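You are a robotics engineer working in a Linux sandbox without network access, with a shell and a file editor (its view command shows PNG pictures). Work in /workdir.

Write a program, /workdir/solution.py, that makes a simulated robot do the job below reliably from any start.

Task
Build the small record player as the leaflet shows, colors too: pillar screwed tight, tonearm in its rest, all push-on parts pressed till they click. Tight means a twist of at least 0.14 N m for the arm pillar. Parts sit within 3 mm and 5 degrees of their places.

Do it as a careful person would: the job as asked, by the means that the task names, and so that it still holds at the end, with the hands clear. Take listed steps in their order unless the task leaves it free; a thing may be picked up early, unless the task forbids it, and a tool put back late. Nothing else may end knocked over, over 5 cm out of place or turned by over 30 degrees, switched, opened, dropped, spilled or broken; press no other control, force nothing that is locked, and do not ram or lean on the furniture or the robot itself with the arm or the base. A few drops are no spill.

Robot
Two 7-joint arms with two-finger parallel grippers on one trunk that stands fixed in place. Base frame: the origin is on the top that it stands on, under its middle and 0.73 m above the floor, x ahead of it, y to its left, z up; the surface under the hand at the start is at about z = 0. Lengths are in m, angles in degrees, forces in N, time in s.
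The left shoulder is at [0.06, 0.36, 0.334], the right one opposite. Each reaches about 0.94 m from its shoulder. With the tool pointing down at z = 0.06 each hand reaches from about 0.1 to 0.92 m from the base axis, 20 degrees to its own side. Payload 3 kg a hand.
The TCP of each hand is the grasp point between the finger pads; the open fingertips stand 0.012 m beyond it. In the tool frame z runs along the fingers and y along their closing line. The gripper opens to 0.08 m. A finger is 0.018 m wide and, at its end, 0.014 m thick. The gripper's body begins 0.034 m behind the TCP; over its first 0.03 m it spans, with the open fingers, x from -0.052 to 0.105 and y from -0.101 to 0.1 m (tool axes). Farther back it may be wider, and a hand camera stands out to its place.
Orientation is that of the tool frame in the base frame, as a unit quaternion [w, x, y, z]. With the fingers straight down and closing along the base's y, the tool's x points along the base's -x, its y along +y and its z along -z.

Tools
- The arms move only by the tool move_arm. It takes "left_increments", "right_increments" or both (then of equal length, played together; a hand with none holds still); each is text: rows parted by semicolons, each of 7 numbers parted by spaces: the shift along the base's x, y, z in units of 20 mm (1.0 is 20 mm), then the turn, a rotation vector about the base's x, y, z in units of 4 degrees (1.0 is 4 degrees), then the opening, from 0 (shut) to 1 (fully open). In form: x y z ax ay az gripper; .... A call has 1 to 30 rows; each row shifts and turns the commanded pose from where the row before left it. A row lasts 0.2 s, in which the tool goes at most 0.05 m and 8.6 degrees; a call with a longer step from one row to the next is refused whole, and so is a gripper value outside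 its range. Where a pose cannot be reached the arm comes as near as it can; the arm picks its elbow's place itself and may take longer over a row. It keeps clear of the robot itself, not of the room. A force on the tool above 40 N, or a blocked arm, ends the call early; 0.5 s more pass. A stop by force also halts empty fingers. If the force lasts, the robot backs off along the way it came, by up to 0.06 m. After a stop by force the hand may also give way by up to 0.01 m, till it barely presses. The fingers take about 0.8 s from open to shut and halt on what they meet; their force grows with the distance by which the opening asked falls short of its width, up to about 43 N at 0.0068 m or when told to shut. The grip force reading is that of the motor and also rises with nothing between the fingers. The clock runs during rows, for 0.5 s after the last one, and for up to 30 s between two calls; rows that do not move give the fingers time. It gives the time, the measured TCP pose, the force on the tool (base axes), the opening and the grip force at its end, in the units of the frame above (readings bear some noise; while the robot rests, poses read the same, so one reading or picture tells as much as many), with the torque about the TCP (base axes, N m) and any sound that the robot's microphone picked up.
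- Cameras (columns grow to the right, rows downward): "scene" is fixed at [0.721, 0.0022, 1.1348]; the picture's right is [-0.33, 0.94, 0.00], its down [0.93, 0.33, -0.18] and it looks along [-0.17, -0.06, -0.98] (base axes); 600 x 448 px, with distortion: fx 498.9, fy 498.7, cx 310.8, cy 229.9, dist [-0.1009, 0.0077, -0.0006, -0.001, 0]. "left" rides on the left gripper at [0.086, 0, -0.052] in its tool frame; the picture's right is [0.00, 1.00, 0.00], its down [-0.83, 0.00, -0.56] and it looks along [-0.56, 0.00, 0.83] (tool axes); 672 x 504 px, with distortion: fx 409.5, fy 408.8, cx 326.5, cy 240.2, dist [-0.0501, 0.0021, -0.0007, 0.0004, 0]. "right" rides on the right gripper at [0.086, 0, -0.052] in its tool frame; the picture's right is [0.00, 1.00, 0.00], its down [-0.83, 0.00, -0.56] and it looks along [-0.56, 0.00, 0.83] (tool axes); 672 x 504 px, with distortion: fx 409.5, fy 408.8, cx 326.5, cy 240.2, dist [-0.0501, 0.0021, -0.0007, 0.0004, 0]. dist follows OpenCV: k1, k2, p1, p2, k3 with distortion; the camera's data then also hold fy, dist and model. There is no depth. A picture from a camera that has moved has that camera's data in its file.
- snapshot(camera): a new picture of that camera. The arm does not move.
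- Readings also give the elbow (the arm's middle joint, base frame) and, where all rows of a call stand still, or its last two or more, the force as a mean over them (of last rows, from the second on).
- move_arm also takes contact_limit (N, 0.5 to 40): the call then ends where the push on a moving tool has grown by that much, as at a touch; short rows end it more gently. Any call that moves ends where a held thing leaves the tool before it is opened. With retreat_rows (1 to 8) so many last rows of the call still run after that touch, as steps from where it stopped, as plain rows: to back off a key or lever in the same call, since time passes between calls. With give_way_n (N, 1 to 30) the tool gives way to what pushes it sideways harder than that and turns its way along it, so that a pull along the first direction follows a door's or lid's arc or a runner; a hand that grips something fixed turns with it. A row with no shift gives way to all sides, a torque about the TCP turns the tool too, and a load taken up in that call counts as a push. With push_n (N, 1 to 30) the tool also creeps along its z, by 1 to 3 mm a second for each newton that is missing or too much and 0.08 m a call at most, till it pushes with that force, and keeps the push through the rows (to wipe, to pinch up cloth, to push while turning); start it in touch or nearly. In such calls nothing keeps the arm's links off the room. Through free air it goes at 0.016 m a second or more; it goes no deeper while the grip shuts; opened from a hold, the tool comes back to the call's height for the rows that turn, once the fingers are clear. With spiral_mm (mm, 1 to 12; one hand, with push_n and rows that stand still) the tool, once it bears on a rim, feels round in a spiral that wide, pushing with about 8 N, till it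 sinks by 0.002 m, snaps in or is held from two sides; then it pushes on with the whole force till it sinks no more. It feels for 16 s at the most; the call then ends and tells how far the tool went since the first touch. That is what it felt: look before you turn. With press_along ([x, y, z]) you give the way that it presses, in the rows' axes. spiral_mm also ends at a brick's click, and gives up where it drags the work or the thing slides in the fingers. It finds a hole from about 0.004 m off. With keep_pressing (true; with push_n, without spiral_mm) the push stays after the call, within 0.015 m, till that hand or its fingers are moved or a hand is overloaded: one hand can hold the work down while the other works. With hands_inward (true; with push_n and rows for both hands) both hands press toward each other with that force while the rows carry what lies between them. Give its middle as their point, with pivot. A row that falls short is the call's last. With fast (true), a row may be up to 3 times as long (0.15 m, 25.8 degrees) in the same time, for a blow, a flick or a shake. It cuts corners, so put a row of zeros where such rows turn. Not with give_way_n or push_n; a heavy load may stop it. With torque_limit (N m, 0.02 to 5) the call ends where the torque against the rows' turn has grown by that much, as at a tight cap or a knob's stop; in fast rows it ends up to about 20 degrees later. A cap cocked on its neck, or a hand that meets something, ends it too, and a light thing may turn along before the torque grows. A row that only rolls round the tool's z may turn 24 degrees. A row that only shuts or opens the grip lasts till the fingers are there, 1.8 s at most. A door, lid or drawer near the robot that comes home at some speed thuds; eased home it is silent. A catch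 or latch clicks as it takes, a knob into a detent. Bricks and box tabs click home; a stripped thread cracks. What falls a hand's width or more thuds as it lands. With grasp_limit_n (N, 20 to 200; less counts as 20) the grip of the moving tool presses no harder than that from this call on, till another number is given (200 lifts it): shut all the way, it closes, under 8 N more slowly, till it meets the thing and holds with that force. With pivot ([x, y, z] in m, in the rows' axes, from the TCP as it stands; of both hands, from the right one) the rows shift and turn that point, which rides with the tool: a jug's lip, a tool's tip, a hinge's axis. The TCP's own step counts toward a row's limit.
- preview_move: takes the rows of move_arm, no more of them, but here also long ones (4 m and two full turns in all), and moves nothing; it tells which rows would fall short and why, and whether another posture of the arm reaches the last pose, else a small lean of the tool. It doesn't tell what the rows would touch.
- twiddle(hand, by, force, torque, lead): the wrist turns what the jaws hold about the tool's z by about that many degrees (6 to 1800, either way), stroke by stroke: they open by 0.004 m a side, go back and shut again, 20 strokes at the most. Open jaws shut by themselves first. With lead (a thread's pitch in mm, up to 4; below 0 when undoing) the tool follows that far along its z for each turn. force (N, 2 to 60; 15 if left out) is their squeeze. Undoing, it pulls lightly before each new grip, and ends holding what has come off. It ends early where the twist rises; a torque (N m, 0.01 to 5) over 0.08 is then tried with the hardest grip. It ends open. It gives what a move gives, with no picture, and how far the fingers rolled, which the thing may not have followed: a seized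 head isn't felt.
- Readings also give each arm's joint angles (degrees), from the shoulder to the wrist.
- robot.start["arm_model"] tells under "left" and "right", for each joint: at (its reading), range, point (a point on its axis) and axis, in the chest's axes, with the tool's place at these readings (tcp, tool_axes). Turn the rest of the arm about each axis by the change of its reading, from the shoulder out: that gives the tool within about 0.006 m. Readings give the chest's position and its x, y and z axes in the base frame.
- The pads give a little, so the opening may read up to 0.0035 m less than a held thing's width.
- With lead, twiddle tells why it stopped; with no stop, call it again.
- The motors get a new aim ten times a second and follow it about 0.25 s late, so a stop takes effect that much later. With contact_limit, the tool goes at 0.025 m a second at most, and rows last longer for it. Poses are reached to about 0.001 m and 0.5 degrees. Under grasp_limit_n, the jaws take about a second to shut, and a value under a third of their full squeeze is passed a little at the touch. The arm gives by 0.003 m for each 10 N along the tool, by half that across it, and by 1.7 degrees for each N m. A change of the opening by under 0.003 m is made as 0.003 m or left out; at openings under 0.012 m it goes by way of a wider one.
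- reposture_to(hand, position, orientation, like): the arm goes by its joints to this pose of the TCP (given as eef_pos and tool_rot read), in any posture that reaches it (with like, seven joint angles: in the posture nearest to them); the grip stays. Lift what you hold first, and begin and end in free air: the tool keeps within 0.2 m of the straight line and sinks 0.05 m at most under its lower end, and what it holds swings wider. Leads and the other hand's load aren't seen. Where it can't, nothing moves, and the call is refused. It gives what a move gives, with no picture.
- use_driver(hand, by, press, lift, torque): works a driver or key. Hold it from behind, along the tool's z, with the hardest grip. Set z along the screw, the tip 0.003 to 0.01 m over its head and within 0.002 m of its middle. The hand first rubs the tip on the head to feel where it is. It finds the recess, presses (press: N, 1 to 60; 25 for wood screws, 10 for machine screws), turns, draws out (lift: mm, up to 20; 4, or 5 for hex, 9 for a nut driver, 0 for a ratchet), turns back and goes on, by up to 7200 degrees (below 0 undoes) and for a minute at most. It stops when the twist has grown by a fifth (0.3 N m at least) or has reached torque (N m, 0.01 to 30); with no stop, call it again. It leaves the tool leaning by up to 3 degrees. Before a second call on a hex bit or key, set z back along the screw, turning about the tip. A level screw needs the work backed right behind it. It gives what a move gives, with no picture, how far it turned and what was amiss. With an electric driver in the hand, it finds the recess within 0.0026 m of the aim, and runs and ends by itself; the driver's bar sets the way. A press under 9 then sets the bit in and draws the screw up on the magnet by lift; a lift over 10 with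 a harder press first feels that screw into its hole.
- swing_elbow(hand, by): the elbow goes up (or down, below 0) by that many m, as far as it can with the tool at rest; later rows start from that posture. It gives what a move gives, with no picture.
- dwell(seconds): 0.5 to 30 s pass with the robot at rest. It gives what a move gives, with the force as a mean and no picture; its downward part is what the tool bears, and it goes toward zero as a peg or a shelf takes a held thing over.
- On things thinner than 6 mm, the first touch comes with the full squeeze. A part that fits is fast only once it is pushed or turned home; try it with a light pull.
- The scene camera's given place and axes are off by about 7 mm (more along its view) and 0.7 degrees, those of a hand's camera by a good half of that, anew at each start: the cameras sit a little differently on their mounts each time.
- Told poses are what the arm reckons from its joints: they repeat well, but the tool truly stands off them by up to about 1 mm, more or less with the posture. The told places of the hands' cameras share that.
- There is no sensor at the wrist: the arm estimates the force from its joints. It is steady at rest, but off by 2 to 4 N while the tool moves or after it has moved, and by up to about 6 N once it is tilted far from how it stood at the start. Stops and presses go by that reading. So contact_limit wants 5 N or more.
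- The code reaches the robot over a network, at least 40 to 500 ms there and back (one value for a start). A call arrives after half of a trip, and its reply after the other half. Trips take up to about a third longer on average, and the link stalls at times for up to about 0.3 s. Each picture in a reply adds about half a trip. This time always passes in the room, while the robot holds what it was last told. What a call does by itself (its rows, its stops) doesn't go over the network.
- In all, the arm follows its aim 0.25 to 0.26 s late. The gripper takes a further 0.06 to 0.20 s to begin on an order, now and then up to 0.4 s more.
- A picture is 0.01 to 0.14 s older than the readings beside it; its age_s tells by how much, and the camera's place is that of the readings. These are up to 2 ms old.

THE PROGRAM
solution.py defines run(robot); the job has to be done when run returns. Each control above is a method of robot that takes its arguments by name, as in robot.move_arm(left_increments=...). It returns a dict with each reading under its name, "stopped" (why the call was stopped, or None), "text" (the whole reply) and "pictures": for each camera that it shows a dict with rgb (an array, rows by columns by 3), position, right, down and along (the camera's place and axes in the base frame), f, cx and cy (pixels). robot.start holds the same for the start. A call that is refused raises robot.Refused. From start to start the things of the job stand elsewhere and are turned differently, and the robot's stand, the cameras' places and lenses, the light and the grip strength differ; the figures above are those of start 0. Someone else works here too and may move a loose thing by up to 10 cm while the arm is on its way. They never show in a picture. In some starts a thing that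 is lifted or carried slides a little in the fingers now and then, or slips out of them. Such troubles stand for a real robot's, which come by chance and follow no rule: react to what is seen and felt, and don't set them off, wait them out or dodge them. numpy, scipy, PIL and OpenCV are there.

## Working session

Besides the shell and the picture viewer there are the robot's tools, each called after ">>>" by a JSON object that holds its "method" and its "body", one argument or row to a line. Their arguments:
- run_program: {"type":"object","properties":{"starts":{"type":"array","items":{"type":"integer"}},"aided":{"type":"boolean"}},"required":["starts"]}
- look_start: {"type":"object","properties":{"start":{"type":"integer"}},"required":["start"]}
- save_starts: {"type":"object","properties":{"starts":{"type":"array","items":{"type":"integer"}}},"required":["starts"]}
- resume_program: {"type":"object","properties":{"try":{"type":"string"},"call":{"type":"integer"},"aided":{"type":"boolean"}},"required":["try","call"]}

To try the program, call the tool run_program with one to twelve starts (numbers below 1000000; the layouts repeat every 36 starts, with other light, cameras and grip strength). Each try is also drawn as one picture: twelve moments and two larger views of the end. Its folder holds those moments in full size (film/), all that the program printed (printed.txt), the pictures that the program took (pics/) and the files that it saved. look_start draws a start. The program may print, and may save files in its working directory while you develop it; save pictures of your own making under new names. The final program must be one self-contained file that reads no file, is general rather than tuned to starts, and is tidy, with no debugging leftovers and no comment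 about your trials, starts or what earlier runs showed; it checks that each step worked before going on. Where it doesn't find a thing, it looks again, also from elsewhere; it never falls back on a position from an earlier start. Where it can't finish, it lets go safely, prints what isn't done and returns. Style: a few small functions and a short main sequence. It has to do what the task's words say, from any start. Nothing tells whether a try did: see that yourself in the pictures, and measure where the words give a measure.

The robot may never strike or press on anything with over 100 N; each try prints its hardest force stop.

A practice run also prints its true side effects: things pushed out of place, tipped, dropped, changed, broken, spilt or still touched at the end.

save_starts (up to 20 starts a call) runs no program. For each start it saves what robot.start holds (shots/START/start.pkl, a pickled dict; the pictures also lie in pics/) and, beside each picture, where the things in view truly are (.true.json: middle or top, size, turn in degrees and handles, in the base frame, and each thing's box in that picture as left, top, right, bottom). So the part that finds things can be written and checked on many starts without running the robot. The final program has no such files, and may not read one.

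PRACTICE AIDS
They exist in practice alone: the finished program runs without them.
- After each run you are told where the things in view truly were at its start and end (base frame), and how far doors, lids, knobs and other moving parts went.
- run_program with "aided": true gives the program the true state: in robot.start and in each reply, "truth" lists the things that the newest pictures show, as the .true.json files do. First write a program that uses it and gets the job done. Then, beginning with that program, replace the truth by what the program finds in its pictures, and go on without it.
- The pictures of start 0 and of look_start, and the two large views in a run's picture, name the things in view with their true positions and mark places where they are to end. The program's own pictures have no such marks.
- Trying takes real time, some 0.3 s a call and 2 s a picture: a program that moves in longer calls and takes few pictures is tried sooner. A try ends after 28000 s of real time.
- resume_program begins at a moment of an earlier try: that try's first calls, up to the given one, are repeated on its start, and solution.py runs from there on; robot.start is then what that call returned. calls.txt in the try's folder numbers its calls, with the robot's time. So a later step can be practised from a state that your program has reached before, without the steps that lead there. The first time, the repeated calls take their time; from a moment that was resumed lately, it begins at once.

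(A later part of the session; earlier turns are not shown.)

```bash
cd /workdir && cat src/f_search.py src/g_bench.py
```

```text
# ---------------------------------------------------------------- finding things

CLEAR = 1.25


def materials_at(views, points, things=()):
    """How much of each material the views show at these points; near views count most."""
    total, weight = np.zeros((len(points), len(NAMES)), np.float32), np.zeros(len(points), np.float32)
    for view, some in itertools.product(views, np.array_split(np.arange(len(points)), 1 + len(points) // 30000)):
        seen = some[view.shows(points[some], things)]
        share = (300 / norm(points[seen] - view.camera[:3, 3], axis=1)) ** 3
        total[seen] += view.materials(view.tones_at(points[seen]), slice(None)) * share[:, None]
        weight[seen] += share
    return total / (weight[:, None] + 1e-3)


def overhead(views, heights, things=()):
    """A map of each material, as the views show it at these heights."""
    points = np.dstack([GRID, np.broadcast_to(heights, GRID.shape[:2])]).reshape(-1, 3)
    return dict(zip(NAMES, materials_at(views, points, things).T.reshape(-1, *GRID.shape[:2])))


def clutter_heights(views, suspect, things):
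    """How high things that are not known may stand in the suspect cells: as far up as no view shows the table."""
    heights = np.zeros(GRID.shape[:2], np.float32)
    for level in range(6, 110, 12):
        shares = materials_at(views, np.insert(GRID[suspect], 2, level, axis=1), things)
        suspect[suspect] = shares[:, :3].sum(1) < 0.12
        suspect = cv2.morphologyEx(suspect.astype(np.uint8), cv2.MORPH_OPEN, disc(4 if level < 10 else 2)) > 0
        heights[suspect] = level + 12
    return heights


def rectangle(seen, inner, outer, yaws):
    """The pose of the inner rectangle (two corners) that stands out most from the outer one in a map."""
    found, steps = [], np.arange(-450, 451, CELL)
    for yaw in yaws:
        local = np.dstack(np.meshgrid(steps, steps, indexing="ij")) @ spin(z=yaw)[:2, :2]
        within, around = (((local > low) & (local < high)).all(-1) for low, high in (inner, outer))
        contrast = cv2.filter2D(seen, -1, within / within.sum() - (around & ~within) / (around & ~within).sum(),
                                borderType=cv2.BORDER_CONSTANT)
        found.append((contrast.max(), shift(*GRID.reshape(-1, 2)[contrast.argmax()]) @ spin(z=yaw)))
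    return max(found, key=first)


def rough_plinth(views, where=1):
    """How clearly the plinth stands out by its colour, and about where."""
    seen = overhead(views, 45)
    clear, pose = rectangle((seen["teal"] + seen["mat"]) * where, ((-100, -170), (100, 170)), ((-135, -205), (135, 205)), range(-45, 46, 3))
    return clear, shift(z=45.1) @ pose


def best_views(views, place, things, count=4):
    """The nearest views that show the place."""
    around = place + 6 * BALL * (1, 1, -1)
    merit = [view.shows(around, things).mean() ** 2 / norm(view.camera[:3, 3] - place) for view in views]
    return [views[k] for k in np.argsort(merit)[::-1][:count] if merit[k] > 0.2 * max(merit)]


def colour_fit(shape, pose, views, things, steps=np.zeros((1, 3)), count=300):
    """For each shift of the pose, how much of the skin that faces the cameras has its own colour in the pictures."""
    coloured = np.flatnonzero(shape.colours != "")[:count]
    points, normals = apply(pose, shape.skin[coloured, 0]), shape.skin[coloured, 1] @ pose[:3, :3].T
    own, total, weight = np.array([NAMES.index(name) for name in shape.colours[coloured]]), 0, 1e-6
    for view in views:
        share = (unit(view.camera[:3, 3] - points) * normals).sum(1)
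        seen = share > 0.1
        seen[seen] = view.shows(points[seen], [(shape, pose), *things])
        tones = sample(view.tones, view.project(points[seen]) + view.drift(points.mean(0), steps))
        total, weight = total + view.materials(tones, own[seen]) @ share[seen], weight + share[seen].sum()
    return total / weight


def edge_fit(shape, pose, views, things, steps=np.zeros((1, 3)), play=0.4):
    """For each shift of the pose, how much of the shape's outline the pictures bear out within so many mm."""
    found, whole, middle = 0, 20, apply(pose, shape.middle)
    for view in views:
        outline = Outline(shape, pose, view, things)
        pixels, aside = outline.pixels + view.drift(middle, steps), outline.normal * play * 410 / norm(view.camera[:3, 3] - middle)
        match = np.max([view.along(sample(view.edges, pixels + k * aside), outline.normal)[0] for k in (-1, 0, 1)], 0)
        found, whole = found + (match * np.abs(match)) @ outline.weight, whole + outline.weight.sum()
    return found / whole


def bore_fit(part, pose, views, things):
    """From -1 to 1: whether the ends that the pictures show are open or closed as the part's are."""
    ring = np.array([(np.cos(angle), np.sin(angle), 0) for angle in np.radians(range(0, 360, 45))])
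    total, weight, radius = 0, 0.3, max(part.bores)
    for bore, height, outward in zip(part.bores, (0, part.top), (-1, 1)):
        points = apply(pose, np.vstack([ring * (radius + 2.3), ring * radius * 0.3, ring * radius * 0.7]) + UP * height)
        for view in views if radius else ():
            share = max(0, outward * pose[:3, 2] @ unit(view.camera[:3, 3] - points[0]) - 0.25) * view.shows(points, things).all()
            outer, inner = np.split(view.tones_at(points)[:, 2], [len(ring)])
            darkness = np.clip((np.median(outer) - np.sort(inner)[:4].mean() - 0.25) / 0.15, -1, 1)
            total, weight = total + share * darkness * (1 if bore else -1), weight + share
    return total / weight


def footing(heights):
    """The lowest and the highest that the floor of this height map may be in each cell."""
    return np.dstack([cv2.erode(heights, disc(2)), cv2.dilate(heights, disc(1))])


def wobble(shape, pose, floor):
    """By how many mm the pose falls short of resting on the floor: sunk into it, afloat or about to tip."""
    points = apply(pose, shape.corners)
    least, most = points[:, 2] - floor[cells(points)].T
    slopes = np.array(list(itertools.product(np.linspace(-0.5, 0.5, 11), repeat=2)))
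    return max(-least.min(), (most - slopes @ (points - apply(pose, shape.centres[0]))[:, :2].T).min(1).max())


def merit(part, pose, views, things):
    fits = edge_fit(part.shape, pose, views, things) + 0.6 * colour_fit(part.shape, pose, views, things)
    return fits[0] + 0.12 * bore_fit(part, pose, views, things) + 0.04 * pose[2, 2]


def stances(part, tilts):
    """The turns with these tilts in which the part looks different."""
    step = int(np.clip(330 / part.shape.reach, 4, 24))
    return [spin(z=yaw) @ spin(y=tilt) for tilt in tilts
            for yaw in range(0, 360, step if not part.round else 360 if tilt % 180 == 0 else 45 if tilt % 150 < 30 else step)]


def variations(part, pose):
    """Turns near that of the pose, also end for end and rolled."""
    lean = min(12, 200 / part.shape.reach)
    return [frame(turn=turn_of(pose)) @ spin(x * lean, y * lean) @ spin(x=flip) @ spin(z=roll) for x in (-1, 0, 1) for y in (-1, 0, 1)
            for flip in (0, 180)[:len(part.lies)] for roll in range(0, 180, 45 if part.name == "arm rest" else 180)]


def guess(part, turn, place, views, floor):
    """The best (fit, pose) of the part, turned like that, at rest near the place."""
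    shape, span = part.shape, 16 if part.top > 50 else 10
    steps = np.array([(x, y, 0) for x, y in itertools.product(np.arange(-span, span + 1, 2.0), repeat=2) if np.hypot(x, y) <= span])
    pose = shift(*place) @ turn @ shift(*-shape.centres[0])
    points = apply(pose, shape.corners) + steps[:, None]
    steps[:, 2] = (floor[cells(points)][..., 0] - points[..., 2]).max(1)
    pose, steps = shift(z=np.median(steps[:, 2])) @ pose, steps - UP * np.median(steps[:, 2])
    fits = edge_fit(shape, pose, views, (), steps, 0.7) + 0.6 * colour_fit(shape, pose, views, (), steps, 80)
    pose = shift(*steps[fits.argmax()]) @ pose
    return fits.max() + 0.12 * bore_fit(part, pose, views, ()), pose


def levelled(part, pose):
    """The nearest pose in which the part can lie on a level floor."""
    lean = min((tilt - tilt_of(pose) for tilt in part.lies), key=abs)
    return nudged(pose, np.r_[0, 0, 0, lean * unit(np.cross(UP, pose[:3, 2] + (1e-6, 0, 0)))], apply(pose, part.shape.centres[0]))


def polished(part, pose, views, things, floor):
    """The best (merit, pose) near this pose: lying level or, where the floor is uneven, also leaning."""
    def fitted(start, rise, tilt):
        found = refine(part.shape, start, views, things, (2, 2, rise, tilt, tilt, 8), (3, 2, 1.5, 1.2))
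        return merit(part, found, views, things) - 0.07 * np.clip(wobble(part.shape, found, floor) - 1, 0, 4) - 0.005 * tilt, found

    uneven = np.ptp(floor[cells(apply(pose, part.shape.corners))]) > 2
    return max([fitted(levelled(part, pose), 0.7, 2 if part.name == "arm rest" else 0.02)]
               + ([fitted(pose, 1.5, 8)] if uneven else []), key=first)


def examine(part, place, views, things, floor, known=None):
    """The best (merit, pose) of the part with its first solid near the place; likely turns are tried first."""
    def best_of(turns, near):
        guesses = sorted((guess(part, turn, near, views[:3], floor) for turn in turns), key=first, reverse=True)
        return max([best] + [polished(part, pose, views, things, floor) for fit, pose in guesses[:3] if fit > 0.3], key=first)

    views, best, lean = best_views(views, place, things), (0, None), min(25, 500 / part.shape.reach)
    uneven = np.ptp(floor[cells(place + (part.shape.reach + 8) * BALL)]) > 2
    if views and known is not None:
        best = polished(part, known, views, things, floor)
    groups = [variations(part, known) if known is not None else [], stances(part, [tilt for tilt in part.lies if tilt % 180 == 0]),
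              stances(part, [tilt for tilt in part.lies if tilt % 180]),
              stances(part, {180 - abs(180 - abs(tilt + way * lean)) for tilt in part.lies for way in (-1, 1) if uneven})]
    for turns in groups if views else ():
        best = best_of(turns, place) if best[0] < CLEAR else best
    return best_of(variations(part, best[1]), apply(best[1], part.shape.centres[0])) if 0.35 < best[0] < CLEAR else best


def first(pair):
    return pair[0]


def peaks(part, seen, allowed, count):
    """The cells of an overhead map where a patch like the part's first solid stands out from the ground."""
    shape, radius = part.shape, int(np.sqrt(np.prod(np.sort(np.ptp(part.shape.solids[0][1], axis=0))[1:]) / 4) / CELL)
    centre, reach = shape.centres[0], shape.radii[0]
    colours = np.where(shape.colours == "", "steel", shape.colours)[norm(shape.skin[:, 0] - centre, axis=1) < reach + 1]
    inner, ring = disc(radius) / disc(radius).sum(), disc(int(reach / CELL) + 8) - np.pad(disc(int(reach / CELL) + 3), 5)
    own = sum(np.sqrt(np.abs(cv2.filter2D(seen[name], -1, inner)) * (colours == name).mean()) for name in set(colours))
    contrast = own ** 2 * cv2.filter2D(sum(seen[name] for name in NAMES[:GROUNDS]), -1, ring / ring.sum()) ** 2 * allowed
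    tops = np.argwhere((contrast == cv2.dilate(contrast, disc(radius + 2))) & (contrast > np.clip(contrast.max(), 0.2, 1) / 4))
    return sorted(map(tuple, tops), key=lambda cell: -contrast[cell])[:count]


def cover(shape, pose):
    """A map of the cells under the shape."""
    corners = np.transpose(cells(apply(pose, shape.corners)))[:, ::-1].astype(np.int32)
    return cv2.fillConvexPoly(np.zeros(GRID.shape[:2], np.uint8), cv2.convexHull(corners), 1) > 0


def identify(parts, views, things, floor, seen, allowed, least, earlier):
    """Gives poses to the parts that the views show in the allowed cells, to the clearest first; earlier poses compete too."""
    tried = {(part, None): found for part, found in earlier.items()}
    for count, enough in ((1, CLEAR), (2, 1.1), (4, 0.95), (12, least)):
        for part in (part for part in parts if part.pose is None):
            for cell in peaks(part, seen, allowed, count):
                if (part, cell) not in tried:
                    tried[part, cell] = examine(part, np.r_[GRID[cell], floor[cell][0] + 10], views, things, floor)
        for (part, _), (fit, pose) in sorted(tried.items(), key=lambda item: -item[1][0]):
            if fit > max(enough, least) and part.pose is None and allowed[cells(apply(pose, part.shape.centres[0]))]:
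                part.pose, part.fit, allowed = pose, fit, allowed & ~cover(part.shape, pose)


# ---------------------------------------------------------------- the work place

class Bench:
    """The two arms and what is known of the table."""

    def __init__(self, robot):
        self.arms = [Arm(robot, name) for name in ("left", "right")]
        self.poses, self.clutter = {}, np.full(GRID.shape[:2], 110, np.float32)

    def things(self, but=None):
        return [*self.poses.items(), *((part.shape, part.pose) for part in KIT if part.pose is not None and part is not but)]

    def terrain(self, but=None, share=1):
        clutter = self.clutter if share == 1 else share * cv2.erode(self.clutter, disc(3))
        return Terrain(np.maximum(relief(self.things(but)), clutter))

    def park(self, arm):
        pose = aim((330, 620 * arm.side, 350))
        if norm(arm.tool - pose) > 20:
            arm.travel(pose, self.terrain())

    def other(self, arm):
        return self.arms[1 - self.arms.index(arm)]

    def use(self, arm):
        """Gets the other arm out of this one's way."""
        self.park(self.other(arm))
        return arm

    def place(self, shape, pose):
        self.poses[shape] = pose
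        for part in KIT:
            part.pose = self.poses[PLINTH] @ part.seat if part.built else part.pose

    def refit(self, shape, views, held, but=None):
        """Updates the pose of the plinth or the jig from close pictures, if they show enough of it."""
        others = [thing for thing in self.things(but) if thing[0] is not shape] + held
        if sum(Outline(shape, self.poses[shape], view, others).weight.sum() for view in views) < 80:
            return
        pose = refine(shape, self.poses[shape], views, others, (2, 2, 0.01, 0.01, 0.01, 1), (10, 6, 3, 2, 1.5, 1.2))
        if edge_fit(shape, pose, views, others)[0] < 0.25:
            raise Trouble("the plinth or the jig is not where it was")
        self.place(shape, pose)

    def overview(self, x, y):
        """A picture of each hand from high up."""
        for arm in self.arms:
            arm.grip = 80
            arm.travel(aim((x, y * arm.side, 420), 0, 30), self.terrain())
        return [arm.look() for arm in self.arms]

    def tours(self, centre):
        """Pictures of the middle and both ends of the board from all sides."""
        views, terrain = [], self.terrain()
        for arm in self.arms[::-1]:
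            views += self.use(arm).tour(centre, terrain, (0, 22, 0, 22)) + arm.tour(centre + (0, 330 * arm.side, 10), terrain)
        return views

    def fitted_plinth(self, pose, views, lenses=()):
        """The best (fit, pose) of the plinth near a rough pose."""
        built = [(part.shape, pose @ part.seat) for part in KIT if part.built]
        for windows in ((12, 8, 5, 3, 2), (3, 2, 1.5, 1), (1.5, 1)):
            pose = refine(PLINTH, pose, views, built, (10, 10, 0.3, 0.01, 0.01, 2), windows, lenses)
        return edge_fit(PLINTH, pose, views, built)[0], pose

    def balance(self, views):
        """Learns each camera's colour cast from the board."""
        points = apply(self.poses[PLINTH], BOARD.skin[BOARD.skin[:, 1, 2] > 0.9, 0])
        for arm in self.arms:
            tones = np.vstack([view.tones_at(points[view.shows(points, self.things()[:1])]) for view in views if view.lens is arm.lens])
            arm.lens.cast = np.r_[np.median(tones[:, :2], 0) - (0.16, -0.18), np.percentile(tones[:, 2], 70)]

    def first_survey(self):
        """Finds the plinth, the board and the jig that go with it, the leaflet and the parts, and gets to know the cameras."""
        for x, y in ((430, 260), (500, 200), (380, 330)):
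            views = self.overview(x, y)
            clear, plinth = rough_plinth(views)
            if clear > 0.25:
                break
        else:
            raise Trouble("the plinth is not to be seen")
        self.place(PLINTH, plinth)
        self.balance(views)
        _, self.poses[LEAFLET] = rectangle(overhead(views, 0)["white"], ((-40, -210), (0, 210)), ((-40, -240), (25, 240)), range(-24, 25, 2))
        views += self.tours(np.r_[plinth[:2, 3], 220])
        _, plinth = self.fitted_plinth(plinth, views, [arm.lens for arm in self.arms])
        self.poses.update({PLINTH: plinth, BOARD: plinth, JIG: plinth @ shift(-119, 319, -22)})
        self.balance(views)
        self.take_stock(views)

    def survey(self):
        """Looks the whole table over again, from somewhere else than before."""
        views = self.overview(430, 260) + self.tours(np.r_[self.poses[BOARD][:2, 3] + RANDOM.uniform(-45, 45, 2), 220])
        poses = self.poses[PLINTH], rough_plinth(views, cover(BOARD, self.poses[BOARD]))[1]
        self.place(PLINTH, max((self.fitted_plinth(pose, views) for pose in poses), key=first)[1])
        self.take_stock(views)

    def take_stock(self, views):
        """Finds the loose parts that are not clearly where they were, and what else stands about."""
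        earlier = {part: examine(part, part.centre, views, self.things(part), self.floor(part), part.pose)
                   for part in KIT if part.pose is not None and not part.built}
        for part, (fit, pose) in earlier.items():
            part.fit, part.pose = fit, pose if fit > 1 else None
        self.search(KIT, views, 0.6, earlier)
        unknown = (cv2.dilate(relief(self.things()), disc(3)) == 0) & ~self.beyond()
        self.clutter = cv2.dilate(clutter_heights(views, unknown, list(self.poses.items())), disc(4))

    def beyond(self):
        """The cells past the front edge of the board, which is also that of the table."""
        return GRID[..., 0] > self.poses[BOARD][0, 3] + 203

    def floor(self, but=None):
        heights = relief([thing for thing in self.things(but) if thing[0] is not LEAFLET])
        for hole, radius in ((self.poses[JIG], 4), (self.poses[PLINTH] @ SOCKET, 4), (self.poses[PLINTH] @ WELL, 17)):
            heights[(norm(GRID - hole[:2, 3], axis=-1) < radius) & (heights < hole[2, 3] + 1)] -= 13
        return footing(heights)

    def search(self, parts, views, least, earlier):
        """Looks for these parts all over the pictures."""
        things, floor = self.things(), self.floor()
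        seen = overhead(views, floor[..., 1] + 14, things)
        taken = relief([(part.shape, part.pose) for part in KIT if part.pose is not None]) > 0
        seen["board"] = np.maximum(seen["board"], (self.beyond() | taken) * (1 - seen["wood"]))
        near = (np.abs(GRID - self.poses[BOARD][:2, 3] + (35, 0)) < (275, 640)).all(-1)
        allowed = near & (cv2.dilate(relief([(LEAFLET, self.poses[LEAFLET])]), disc(4)) == 0)
        identify(parts, views, things, floor, seen, allowed, least, earlier)
```

```bash
cd /workdir && cat src/h_plan.py src/i_skills.py
```

```text
# ---------------------------------------------------------------- choosing a grasp

Grasp = collections.namedtuple("Grasp", "tool width worth")
Plan = collections.namedtuple("Plan", "arm grasp opening goal host")
TIPS = [(7, 0, 12), (-7, 0, 12), (9.4, 0, 9.5), (-9.4, 0, 9.5)]


def hold_length(tool, low, high):
    """How much of the part's axis, between two heights, lies between the pads of a tool given in the part's frame."""
    x, _, z = apply(inv(tool), np.arange(low + 0.25, high, 0.5)[:, None] * UP).T
    return 0.5 * ((np.abs(x) < 8.5) & (z > -6) & (z < 11)).sum()


def fits_hand(part, tool, width):
    """Whether the part keeps off the palm, and nothing wider than that meets the pads."""
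    x, y, z = apply(inv(tool), part.shape.corners).T
    return z.min() > -31 and not ((np.abs(x) < 11.5) & (z < 13) & (np.abs(y) > width / 2 + 0.6)).any()


def ease(terrain, tool, width):
    """What the room round the open hand and its lean are worth."""
    room = terrain.hand_room(tool, width + 7) if tool[2, 2] < -0.15 else -2
    return 2 * np.log2(1 + room) - max(0, 125 - tilt_of(tool)) / 6 if room >= 0 else -np.inf


def top_grasps(part):
    """Grasps along the part's axis, as it is built in with; the fingertips stay well above what it is pressed onto."""
    width, low, high = part.waist
    lowest = low + (min(4.9, (high - low) * 0.35) if part.pressed else 1.9)
    tools = [shift(aside, 0, tip + 12) @ DOWN for tip in np.arange(lowest, high - 4.5, 1.5)
             for aside in ((0,) if part.top > 50 or not part.round else (0, -3.5, 3.5))]
    return [Grasp(spin(z=yaw) @ tool, width, hold_length(tool, low, high) / 2 - abs(tool[0, 3]) * 1.5)
            for tool in tools if fits_hand(part, tool, width) for yaw in range(0, 360, 15 if part.round else 180)]


def side_grasps(part, terrain, girth, tilt):
    """For each way the fingers can come at a girth, the best grasp with which the part can be set down at that tilt."""
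    (width, low, high), rise, grasps = girth, part.pose[2, :3], []
    level = np.degrees(np.arctan2(rise[1], rise[0]))
    yaws = range(0, 360, 15) if abs(rise[2]) > 0.7 else [side + roll for side in (0, 180) for roll in (-26, -17, -8, 0, 8, 17, 26)]
    for slant in (slant for slant in range(-180, 180, 6) if abs(abs(slant) - tilt) < 80):
        turn = spin(y=-tilt if slant > 0 else tilt)
        ground = apply(turn, part.shape.corners)[:, 2].min() if tilt else low
        tools = [shift(aside, 0, height) @ DOWN @ spin(y=slant) @ shift(z=-3)
                 for aside in range(-8, 9, 2) for height in np.linspace(low - 5, high + 6, 20)]
        held = [(min(hold_length(tool, low, high), 14) / 2 + 0.05 * (tool[2, 3] - abs(tool[0, 3])) - 4 * (width < 10), tool) for tool in tools
                if apply(turn @ tool, TIPS)[:, 2].min() > ground + 1.6 and hold_length(tool, low, high) >= min(5, (high - low) * 0.35)
                and fits_hand(part, tool, width)]
        for yaw in yaws if held else ():
            turned = [Grasp(spin(z=level + yaw) @ tool, width, worth) for worth, tool in held[::1 + len(held) // 40]]
            grasps.append(max(turned, key=lambda grasp: grasp.worth + ease(terrain, part.pose @ grasp.tool, width)))
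    return [grasp for grasp in grasps if part.round or fits_hand(part, grasp.tool, width)]


def pinches(part):
    """Grasps from above, across a solid of the part from any side, in which it neither turns nor squeezes out."""
    def between(tool, beyond=0):
        x, y, z = apply(inv(tool), part.shape.points).T
        return np.r_[0, y[(np.abs(x) < 9.4 + beyond) & (z < 11 + beyond)]]

    axis = part.pose[:2, 2 if 45 < tilt_of(part.pose) < 135 else 0]
    centres = apply(part.pose, [corners.mean(0) for _, corners in part.shape.solids if np.ptp(corners[:, 2]) > 3])
    for centre, yaw, lean, aside, rise in itertools.product(centres, range(0, 360, 15), (-20, 0, 20), (-5, 0, 5), (6, 8.5)):
        tool = inv(part.pose) @ aim(centre, yaw + np.degrees(np.arctan2(axis[1], axis[0])), lean) @ shift(aside, 0, -rise)
        y = between(tool)
        width, tool = np.ptp(y), tool @ shift(y=(y.max() + y.min()) / 2)
        if (len(y) > 20 and width < 66 and fits_hand(part, tool, width) and np.ptp(between(tool, 3.5)) < width + 1
                and min(np.ptp(between(tool @ spin(z=turn))) for turn in (-12, 12)) > width - 0.3):
            yield Grasp(tool, width, 3 - abs(aside) / 3 - width / 7 - rise / 3)


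def free_spots(bench, part):
    """Level places, clear of pins, holes and other things, where the part can be set down."""
    edge = part.waist[0] / 2 + 12
    rim = [(x * (100 - edge), y, 0) for x in (-1, 1) for y in range(-135, 136, 45)]
    rim += [(x, y * (170 - edge), 0) for x in (-45, 0, 45) for y in (-1, 1)]
    spots = [*apply(bench.poses[PLINTH], [spot for spot in rim if norm(spot - WELL[:3, 3]) > 25 + edge]),
             *apply(bench.poses[BOARD], [(x, y, -36) for x in (-70, -20, 30, 80, 130) for y in (-350, -300, -250, 250, 300, 350)])]
    heights = np.maximum(relief(bench.things(part)), bench.clutter)
    return [spot for spot in spots if norm(spot - part.centre) > 30
            and norm(GRID[heights > spot[2] + 2] - spot[:2], axis=1).min() > part.shape.reach + 10]


def seats(bench, part):
    """Goals (pose, host, cost) on the part's seat; a loose part may be let go a little above it."""
    return [(shift(z=drop) @ bench.poses[PLINTH] @ part.seat @ spin(z=yaw), PLINTH, 3 * drop ** 0.5)
            for drop in ((0,) if part.pressed else (0, 3, 6, 9))
            for yaw in range(0, 360, 15 if part.round else 180 if part.name == "arm rest" else 360)]


def beds(bench, part, tilt, spots, terrain, grasp):
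    """Goals where the part stands or lies at that tilt; where it lies, best with room for a hand to lean far over its top."""
    if part.name == "arm rest" and tilt == 0:
        return [(bench.poses[JIG] @ shift(z=-12) @ spin(z=yaw), JIG, 0) for yaw in range(0, 360, 10)]
    turn = spin(y=tilt) @ spin(z=-np.degrees(np.arctan2(grasp.tool[1, 2], grasp.tool[0, 2]))) @ shift(*-part.shape.middle)
    turn = shift(z=-apply(turn, part.shape.corners)[:, 2].min()) @ turn
    return [(shift(*spot) @ spin(z=yaw) @ turn, None, 15 * (tilt == 90 and terrain.room(apply(aim(spot + UP * 8, yaw, 64), terrain.BODY)) < 8))
            for spot in RANDOM.permutation(spots)[:16] for yaw in range(0, 360, 30)]


def best_plan(bench, part, grasps, goals_of, terrain, whim):
    """The best plan that an arm can carry out, with so much of chance in the choice; or None."""
    known, plans, highest = {}, [], bench.terrain(part)

    def once(tool, what, find):
        key = (tool[:3] * (50, 50, 50, 2)).round().astype(int).tobytes(), what
        known[key] = known[key] if key in known else find()
        return known[key]

    def reached(arm, tool):
        return once(tool, arm, lambda: arm.reaching(tool, highest, 80, 2.5) is not None)

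    def best_for(grasp, start):
        arms, ranked = [arm for arm in bench.arms if reached(arm, start)], []
        for goal, host, cost in goals_of(grasp) if arms else ():
            end = goal @ grasp.tool
            value = once(end, grasp.width, lambda: ease(terrain, end, grasp.width) + RANDOM.normal(0, whim)) - cost
            value -= norm(end[:2, 3] - start[:2, 3]) / 150 + norm(end[:3, :3] - start[:3, :3]) / 3
            ranked += [(value - norm([start[:3, 3], end[:3, 3]] - arm.anchors[0], axis=1).sum() / 150, Plan(arm, grasp, 0, goal, host))
                       for arm in arms if value > -np.inf]
        return next((pair for pair in sorted(ranked, key=first, reverse=True)[:40] if reached(pair[1].arm, pair[1].goal @ grasp.tool)), None)

    takings = [(grasp.worth + ease(terrain, part.pose @ grasp.tool, grasp.width) + RANDOM.normal(0, whim), grasp) for grasp in grasps]
    for taking, grasp in sorted((pair for pair in takings if pair[0] > -np.inf), key=first, reverse=True)[:250]:
        found = best_for(grasp, part.pose @ grasp.tool) if len(plans) < 40 else None
        plans += [(taking + found[0], found[1])] if found else []
    if plans:
        plan = max(plans, key=first)[1]
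        spare = min(terrain.hand_room(part.pose @ plan.grasp.tool, plan.grasp.width + 7), 8)
        return plan._replace(opening=min(plan.grasp.width + 7 + spare, 80))


def plan_to_move(bench, part, terrain, whim):
    """How to stand the part up or, failing that, to lay it down where it is easier to take."""
    spots, now = free_spots(bench, part), round(tilt_of(levelled(part, part.pose)))
    for tilt in (tilt for tilt in part.lies if tilt <= now):
        grasps = [grasp for girth in part.girths for grasp in side_grasps(part, terrain, girth, tilt)]
        grasps += pinches(part) if tilt == now else []
        plan = best_plan(bench, part, grasps, lambda grasp: beds(bench, part, tilt, spots, terrain, grasp), terrain, whim)
        if plan:
            return plan


def plan_for(bench, part, whim=0, seating=True):
    """How to build the part in or else to move it; if need be, hoping that unknown things are lower than they might be."""
    goals, grasps = seats(bench, part), top_grasps(part) if seating and tilt_of(part.pose) < 40 else []
    for terrain in (bench.terrain(part, share) for share in (1, 0.8, 0.6, 0.4)):
        plan = best_plan(bench, part, grasps, lambda grasp: goals, terrain, whim) or plan_to_move(bench, part, terrain, whim)
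        if plan:
            return plan


# ---------------------------------------------------------------- handling a part

def look_around(bench, part, arm):
    """Close pictures of the part from all sides, with the other arm's help if this one does not get there."""
    place, views = np.r_[apply(part.pose, part.shape.middle)[:2], apply(part.pose, part.shape.corners)[:, 2].max() + 45], []
    for arm in (arm, bench.other(arm)):
        views += bench.use(arm).tour(place, bench.terrain()) if len(views) < 3 else []
    return views


def locate(bench, part, setbacks):
    """Takes the part's pose from close pictures, and searches them all over if it is not where it was."""
    views = look_around(bench, part, bench.arms[int(part.centre[1] < 0)])
    part.fit, part.pose = examine(part, part.centre, views, bench.things(part), bench.floor(part), part.pose)
    if part.fit < max(0.68, (0.72 if part.shape.solids[0][0] == "black" else 0.9) - 0.03 * setbacks):
        part.pose = None
        bench.search([part], views, 0.95, {})
        raise Trouble("the %s is not where it was" % part.name)


def seen_in_hand(part, held, view):
    """The part's pose in the tool's frame, as the hand's camera shows it."""
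    pose = refine(part.shape, view.tool @ held, [view], (), (3, 0.1, 3, 0.1, 8, 2), (12, 8, 5, 3, 2, 1.5), axes=view.tool[:3, :3])
    pose = inv(view.tool) @ pose
    return pose @ spin(z=-turn_of(inv(held) @ pose)[2] * part.round)


def slide(part, seen, view):
    """By how many mm the part has moved across the line of sight since it was seen so in the hand."""
    before, now = (apply(pose, part.shape.corners) - MOUNT[:3, 3] for pose in (seen, seen_in_hand(part, seen, view)))
    return (norm(unit(now) - unit(before), axis=1) * norm(before, axis=1)).mean()


def pick(bench, part, plan):
    """Grips the part, and returns its pose in the tool's frame."""
    arm, tool = bench.use(plan.arm), part.pose @ plan.grasp.tool
    before = tool @ shift(z=-min(20, 60 * abs(tool[2, 1])))
    arm.grip = plan.opening
    arm.travel(before, bench.terrain(), 35)
    view, things = arm.look(), bench.things(part)
    if view.shows(apply(part.pose, part.shape.corners), things).mean() > 0.5 and merit(part, part.pose, [view], things) < 0.3:
        raise Trouble("the %s has moved" % part.name)
    arm.move(shift(z=8) @ before, before, tool, wait=1, pace=4, contact_limit=9)
    if arm.off(tool) > 4:
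        raise Trouble("the hand met something on its way to the %s" % part.name)
    arm.move(grip=0, wait=1)
    if abs(arm.opening + 1 - plan.grasp.width) > 3:
        raise Trouble("the fingers did not get the %s" % part.name)
    miss = inv(arm.tool) @ tool
    return shift(y=-miss[1, 3]) @ miss @ inv(plan.grasp.tool)


def hover(bench, arm, tool):
    """Carries what the hand holds to a little above the goal and all that is under it."""
    terrain, load = bench.terrain(), apply(tool, arm.load)
    arm.travel(tool, terrain, max(0, (terrain.levels[cells(load)][:, 2] - load[:, 2]).max()) + 12)


def gap(arm, tool):
    return arm.tool[2, 3] - tool[2, 3]


def lower(arm, tool, feel=np.inf):
    """Comes straight down on the goal until it is there or touches; feels for the way in if it touches so far too early."""
    arm.move(shift(z=gap(arm, tool)) @ tool, wait=1)
    arm.move(tool, pace=2.5, wait=1, contact_limit=7)
    if gap(arm, tool) > feel:
        arm.move(wait=10, push_n=10, spiral_mm=4, press_along=[0, 0, -1])


def press(arm, tool, needs_click, forces):
    """Presses with one force after the other, until the tool is down or the part has clicked."""
    for force in forces:
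        if not arm.clicks and gap(arm, tool) > (-2 if needs_click else 2):
            arm.move(shift(z=-gap(arm, tool) - force / 3 - 2) @ arm.tool, pace=0.8, contact_limit=force)


def screw_tight(arm):
    for _ in range(4):
        arm.read(arm.robot.twiddle(hand=arm.name, by=1800, force=15, torque=0.22, lead=2.5))
        if "rose to the torque" in arm.reply["text"]:
            return True
    return False


def insert(arm, part, tool):
    """Feels the held part into its seat, and presses or screws it home."""
    screwed = part.name == "arm pillar"
    lower(arm, tool, 11 if screwed else 3.5)
    if not screwed and gap(arm, tool) < 8:
        press(arm, tool, part.pressed, [16])
    if gap(arm, tool) > (11.5 if screwed else 4) and not arm.clicks:
        raise Trouble("the %s did not go onto its seat" % part.name)
    part.clicked = screwed and screw_tight(arm)


def release(arm, opening):
    arm.move(grip=opening, wait=1)
    arm.load = arm.load[:0]
    arm.move(shift(z=35) @ arm.tool, pace=10)


def deliver(bench, part, plan, held):
    """Takes the held part to the goal of the plan; returns its pose there."""
    arm, goal = plan.arm, plan.goal
    seen = seen_in_hand(part, held, arm.look())
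    hover(bench, arm, goal @ inv(held))
    view = arm.look()
    if arm.opening < plan.grasp.width - 6 or slide(part, seen, view) > (2.5 if plan.host else 6):
        raise Trouble("the %s slid in the fingers" % part.name)
    if plan.host:
        place = inv(bench.poses[plan.host]) @ goal
        bench.refit(plan.host, [view], [(part.shape, view.tool @ held)])
        goal = bench.poses[plan.host] @ place
    if plan.host is PLINTH:
        insert(arm, part, goal @ inv(held))
    else:
        lower(arm, goal @ inv(held), 3.5 if plan.host else np.inf)
    return goal


def carry(bench, part, plan):
    """Moves the part as planned; puts it back if that goes wrong while it is still in the hand."""
    arm, held, pose = plan.arm, pick(bench, part, plan), part.pose
    arm.load, arm.clicks, part.pose, part.clicked = apply(held, part.shape.corners), 0, None, False
    try:
        part.pose = deliver(bench, part, plan, held)
    except Trouble:
        arm.move(wait=3)
        if arm.opening > max(2, plan.grasp.width - 8):
            hover(bench, arm, pose @ inv(held))
            lower(arm, pose @ inv(held))
            release(arm, plan.grasp.width + 7)
            part.pose = pose
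        raise
    release(arm, plan.grasp.width + 7)
    part.clicked |= arm.clicks > 0


def seat_error(bench, part, arm):
    """The part's pose from its seat, as close pictures show it."""
    views = look_around(bench, part, arm)
    bench.refit(PLINTH, views, [(part.shape, part.pose)], part)
    things, seat = bench.things(part), bench.poses[PLINTH] @ part.seat
    poses = [refine(part.shape, shift(z=rise) @ seat, views, things, (0.5, 0.5, 2, 1, 1, 3)) for rise in range(0, 16, 3)]
    part.fit, part.pose = max(((merit(part, pose, views, things), pose) for pose in poses), key=first)
    if part.fit < 0.55:
        raise Trouble("the %s is not on its seat" % part.name)
    return inv(seat) @ part.pose


def urge(bench, part, plan):
    """Screws the pillar on further, or presses on the top of any other part with the fingertips."""
    arm, seat, screwed = plan.arm, bench.poses[PLINTH] @ part.seat, part.name == "arm pillar"
    height = plan.grasp.tool[2, 3] if screwed else max(part.top, part.waist[2]) + 12
    tool = shift(*part.pose[:3, 3] + UP * height) @ frame(turn=turn_of(plan.goal @ plan.grasp.tool))
    arm.grip, arm.clicks = plan.grasp.width + 9 if screwed else 9 if part.name == "arm rest" else 2.5 * part.bores[1], 0
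    bench.use(arm).travel(tool, bench.terrain(), 20)
    lower(arm, tool)
    if screwed:
        part.clicked = screw_tight(arm)
    else:
        press(arm, shift(z=seat[2, 3] - part.pose[2, 3]) @ tool, part.pressed, [16, 26, 35])
        part.clicked |= arm.clicks > 0
    arm.move(shift(z=35) @ arm.tool, pace=10)


def settle(bench, part, plan):
    """Makes sure that the part is home."""
    for urged in range(3):
        error = seat_error(bench, part, plan.arm)
        home = norm(error[:3, 3]) < 2.3 and norm(turn_of(error)[:2 if part.round else 3]) < 4
        if home and (part.clicked or urged == 2 or not part.pressed):
            part.built, part.pose = True, bench.poses[PLINTH] @ part.seat
            return
        if urged < 2:
            urge(bench, part, plan)
    raise Trouble("the %s does not go home" % part.name)


def make_room(bench, part):
    """Moves a loose part that lies next to this one."""
    others = [other for other in KIT if other is not part and other.pose is not None and not other.built]
    for distance, other in sorted(((norm(other.centre - part.centre) - other.shape.reach, other) for other in others), key=first):
        if distance < 90 and plan_for(bench, other, seating=False):
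            locate(bench, other, 0)
            plan = plan_for(bench, other, 1, seating=False)
            return carry(bench, other, plan) if plan else None
    raise Trouble("there is no way to take the %s" % part.name)


def advance(bench, part, setbacks):
    """Takes the next step towards building the part in."""
    locate(bench, part, setbacks)
    plan = plan_for(bench, part, min(setbacks, 2.5))
    if plan is None:
        return make_room(bench, part)
    if not (part.clicked and plan.host is PLINTH and norm((part.pose - plan.goal)[:3, 3]) < 10):
        carry(bench, part, plan)
    if plan.host is PLINTH:
        settle(bench, part, plan)


def let_go(bench):
    """Sets down what a hand still holds, and lifts the hands off the table."""
    for arm in bench.arms:
        if len(arm.load) and arm.opening > 2:
            lower(arm, shift(z=-apply(arm.tool, arm.load)[:, 2].min()) @ arm.tool)
        if arm.grip == 0 or arm.tool[2, 3] < 100:
            release(arm, max(arm.grip, min(arm.opening + 7, 80)))


def build(bench, part):
    """Builds one part in, with a new look over the table when it is lost or things keep going wrong."""
    setbacks, unchecked = 0, 0
    for _ in range(16):
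        try:
            if part.pose is None or unchecked > 2:
                unchecked = 0
                bench.survey()
            if part.pose is None:
                raise Trouble("the %s is not to be seen" % part.name)
            advance(bench, part, setbacks)
        except Trouble as trouble:
            print("Trying again:", trouble)
            setbacks, unchecked = setbacks + 1, unchecked + 1
            let_go(bench)
        if part.built:
            return
    raise Trouble("the %s could not be built in" % part.name)


def run(robot):
    bench = Bench(robot)
    try:
        bench.first_survey()
        for part in KIT:
            build(bench, part)
        for arm in bench.arms:
            bench.park(arm)
    except (Trouble, robot.Refused) as trouble:
        let_go(bench)
        print("Stopped:", trouble)
        print("Not done:", ", ".join(part.name for part in KIT if not part.built) or "moving the hands aside")
```

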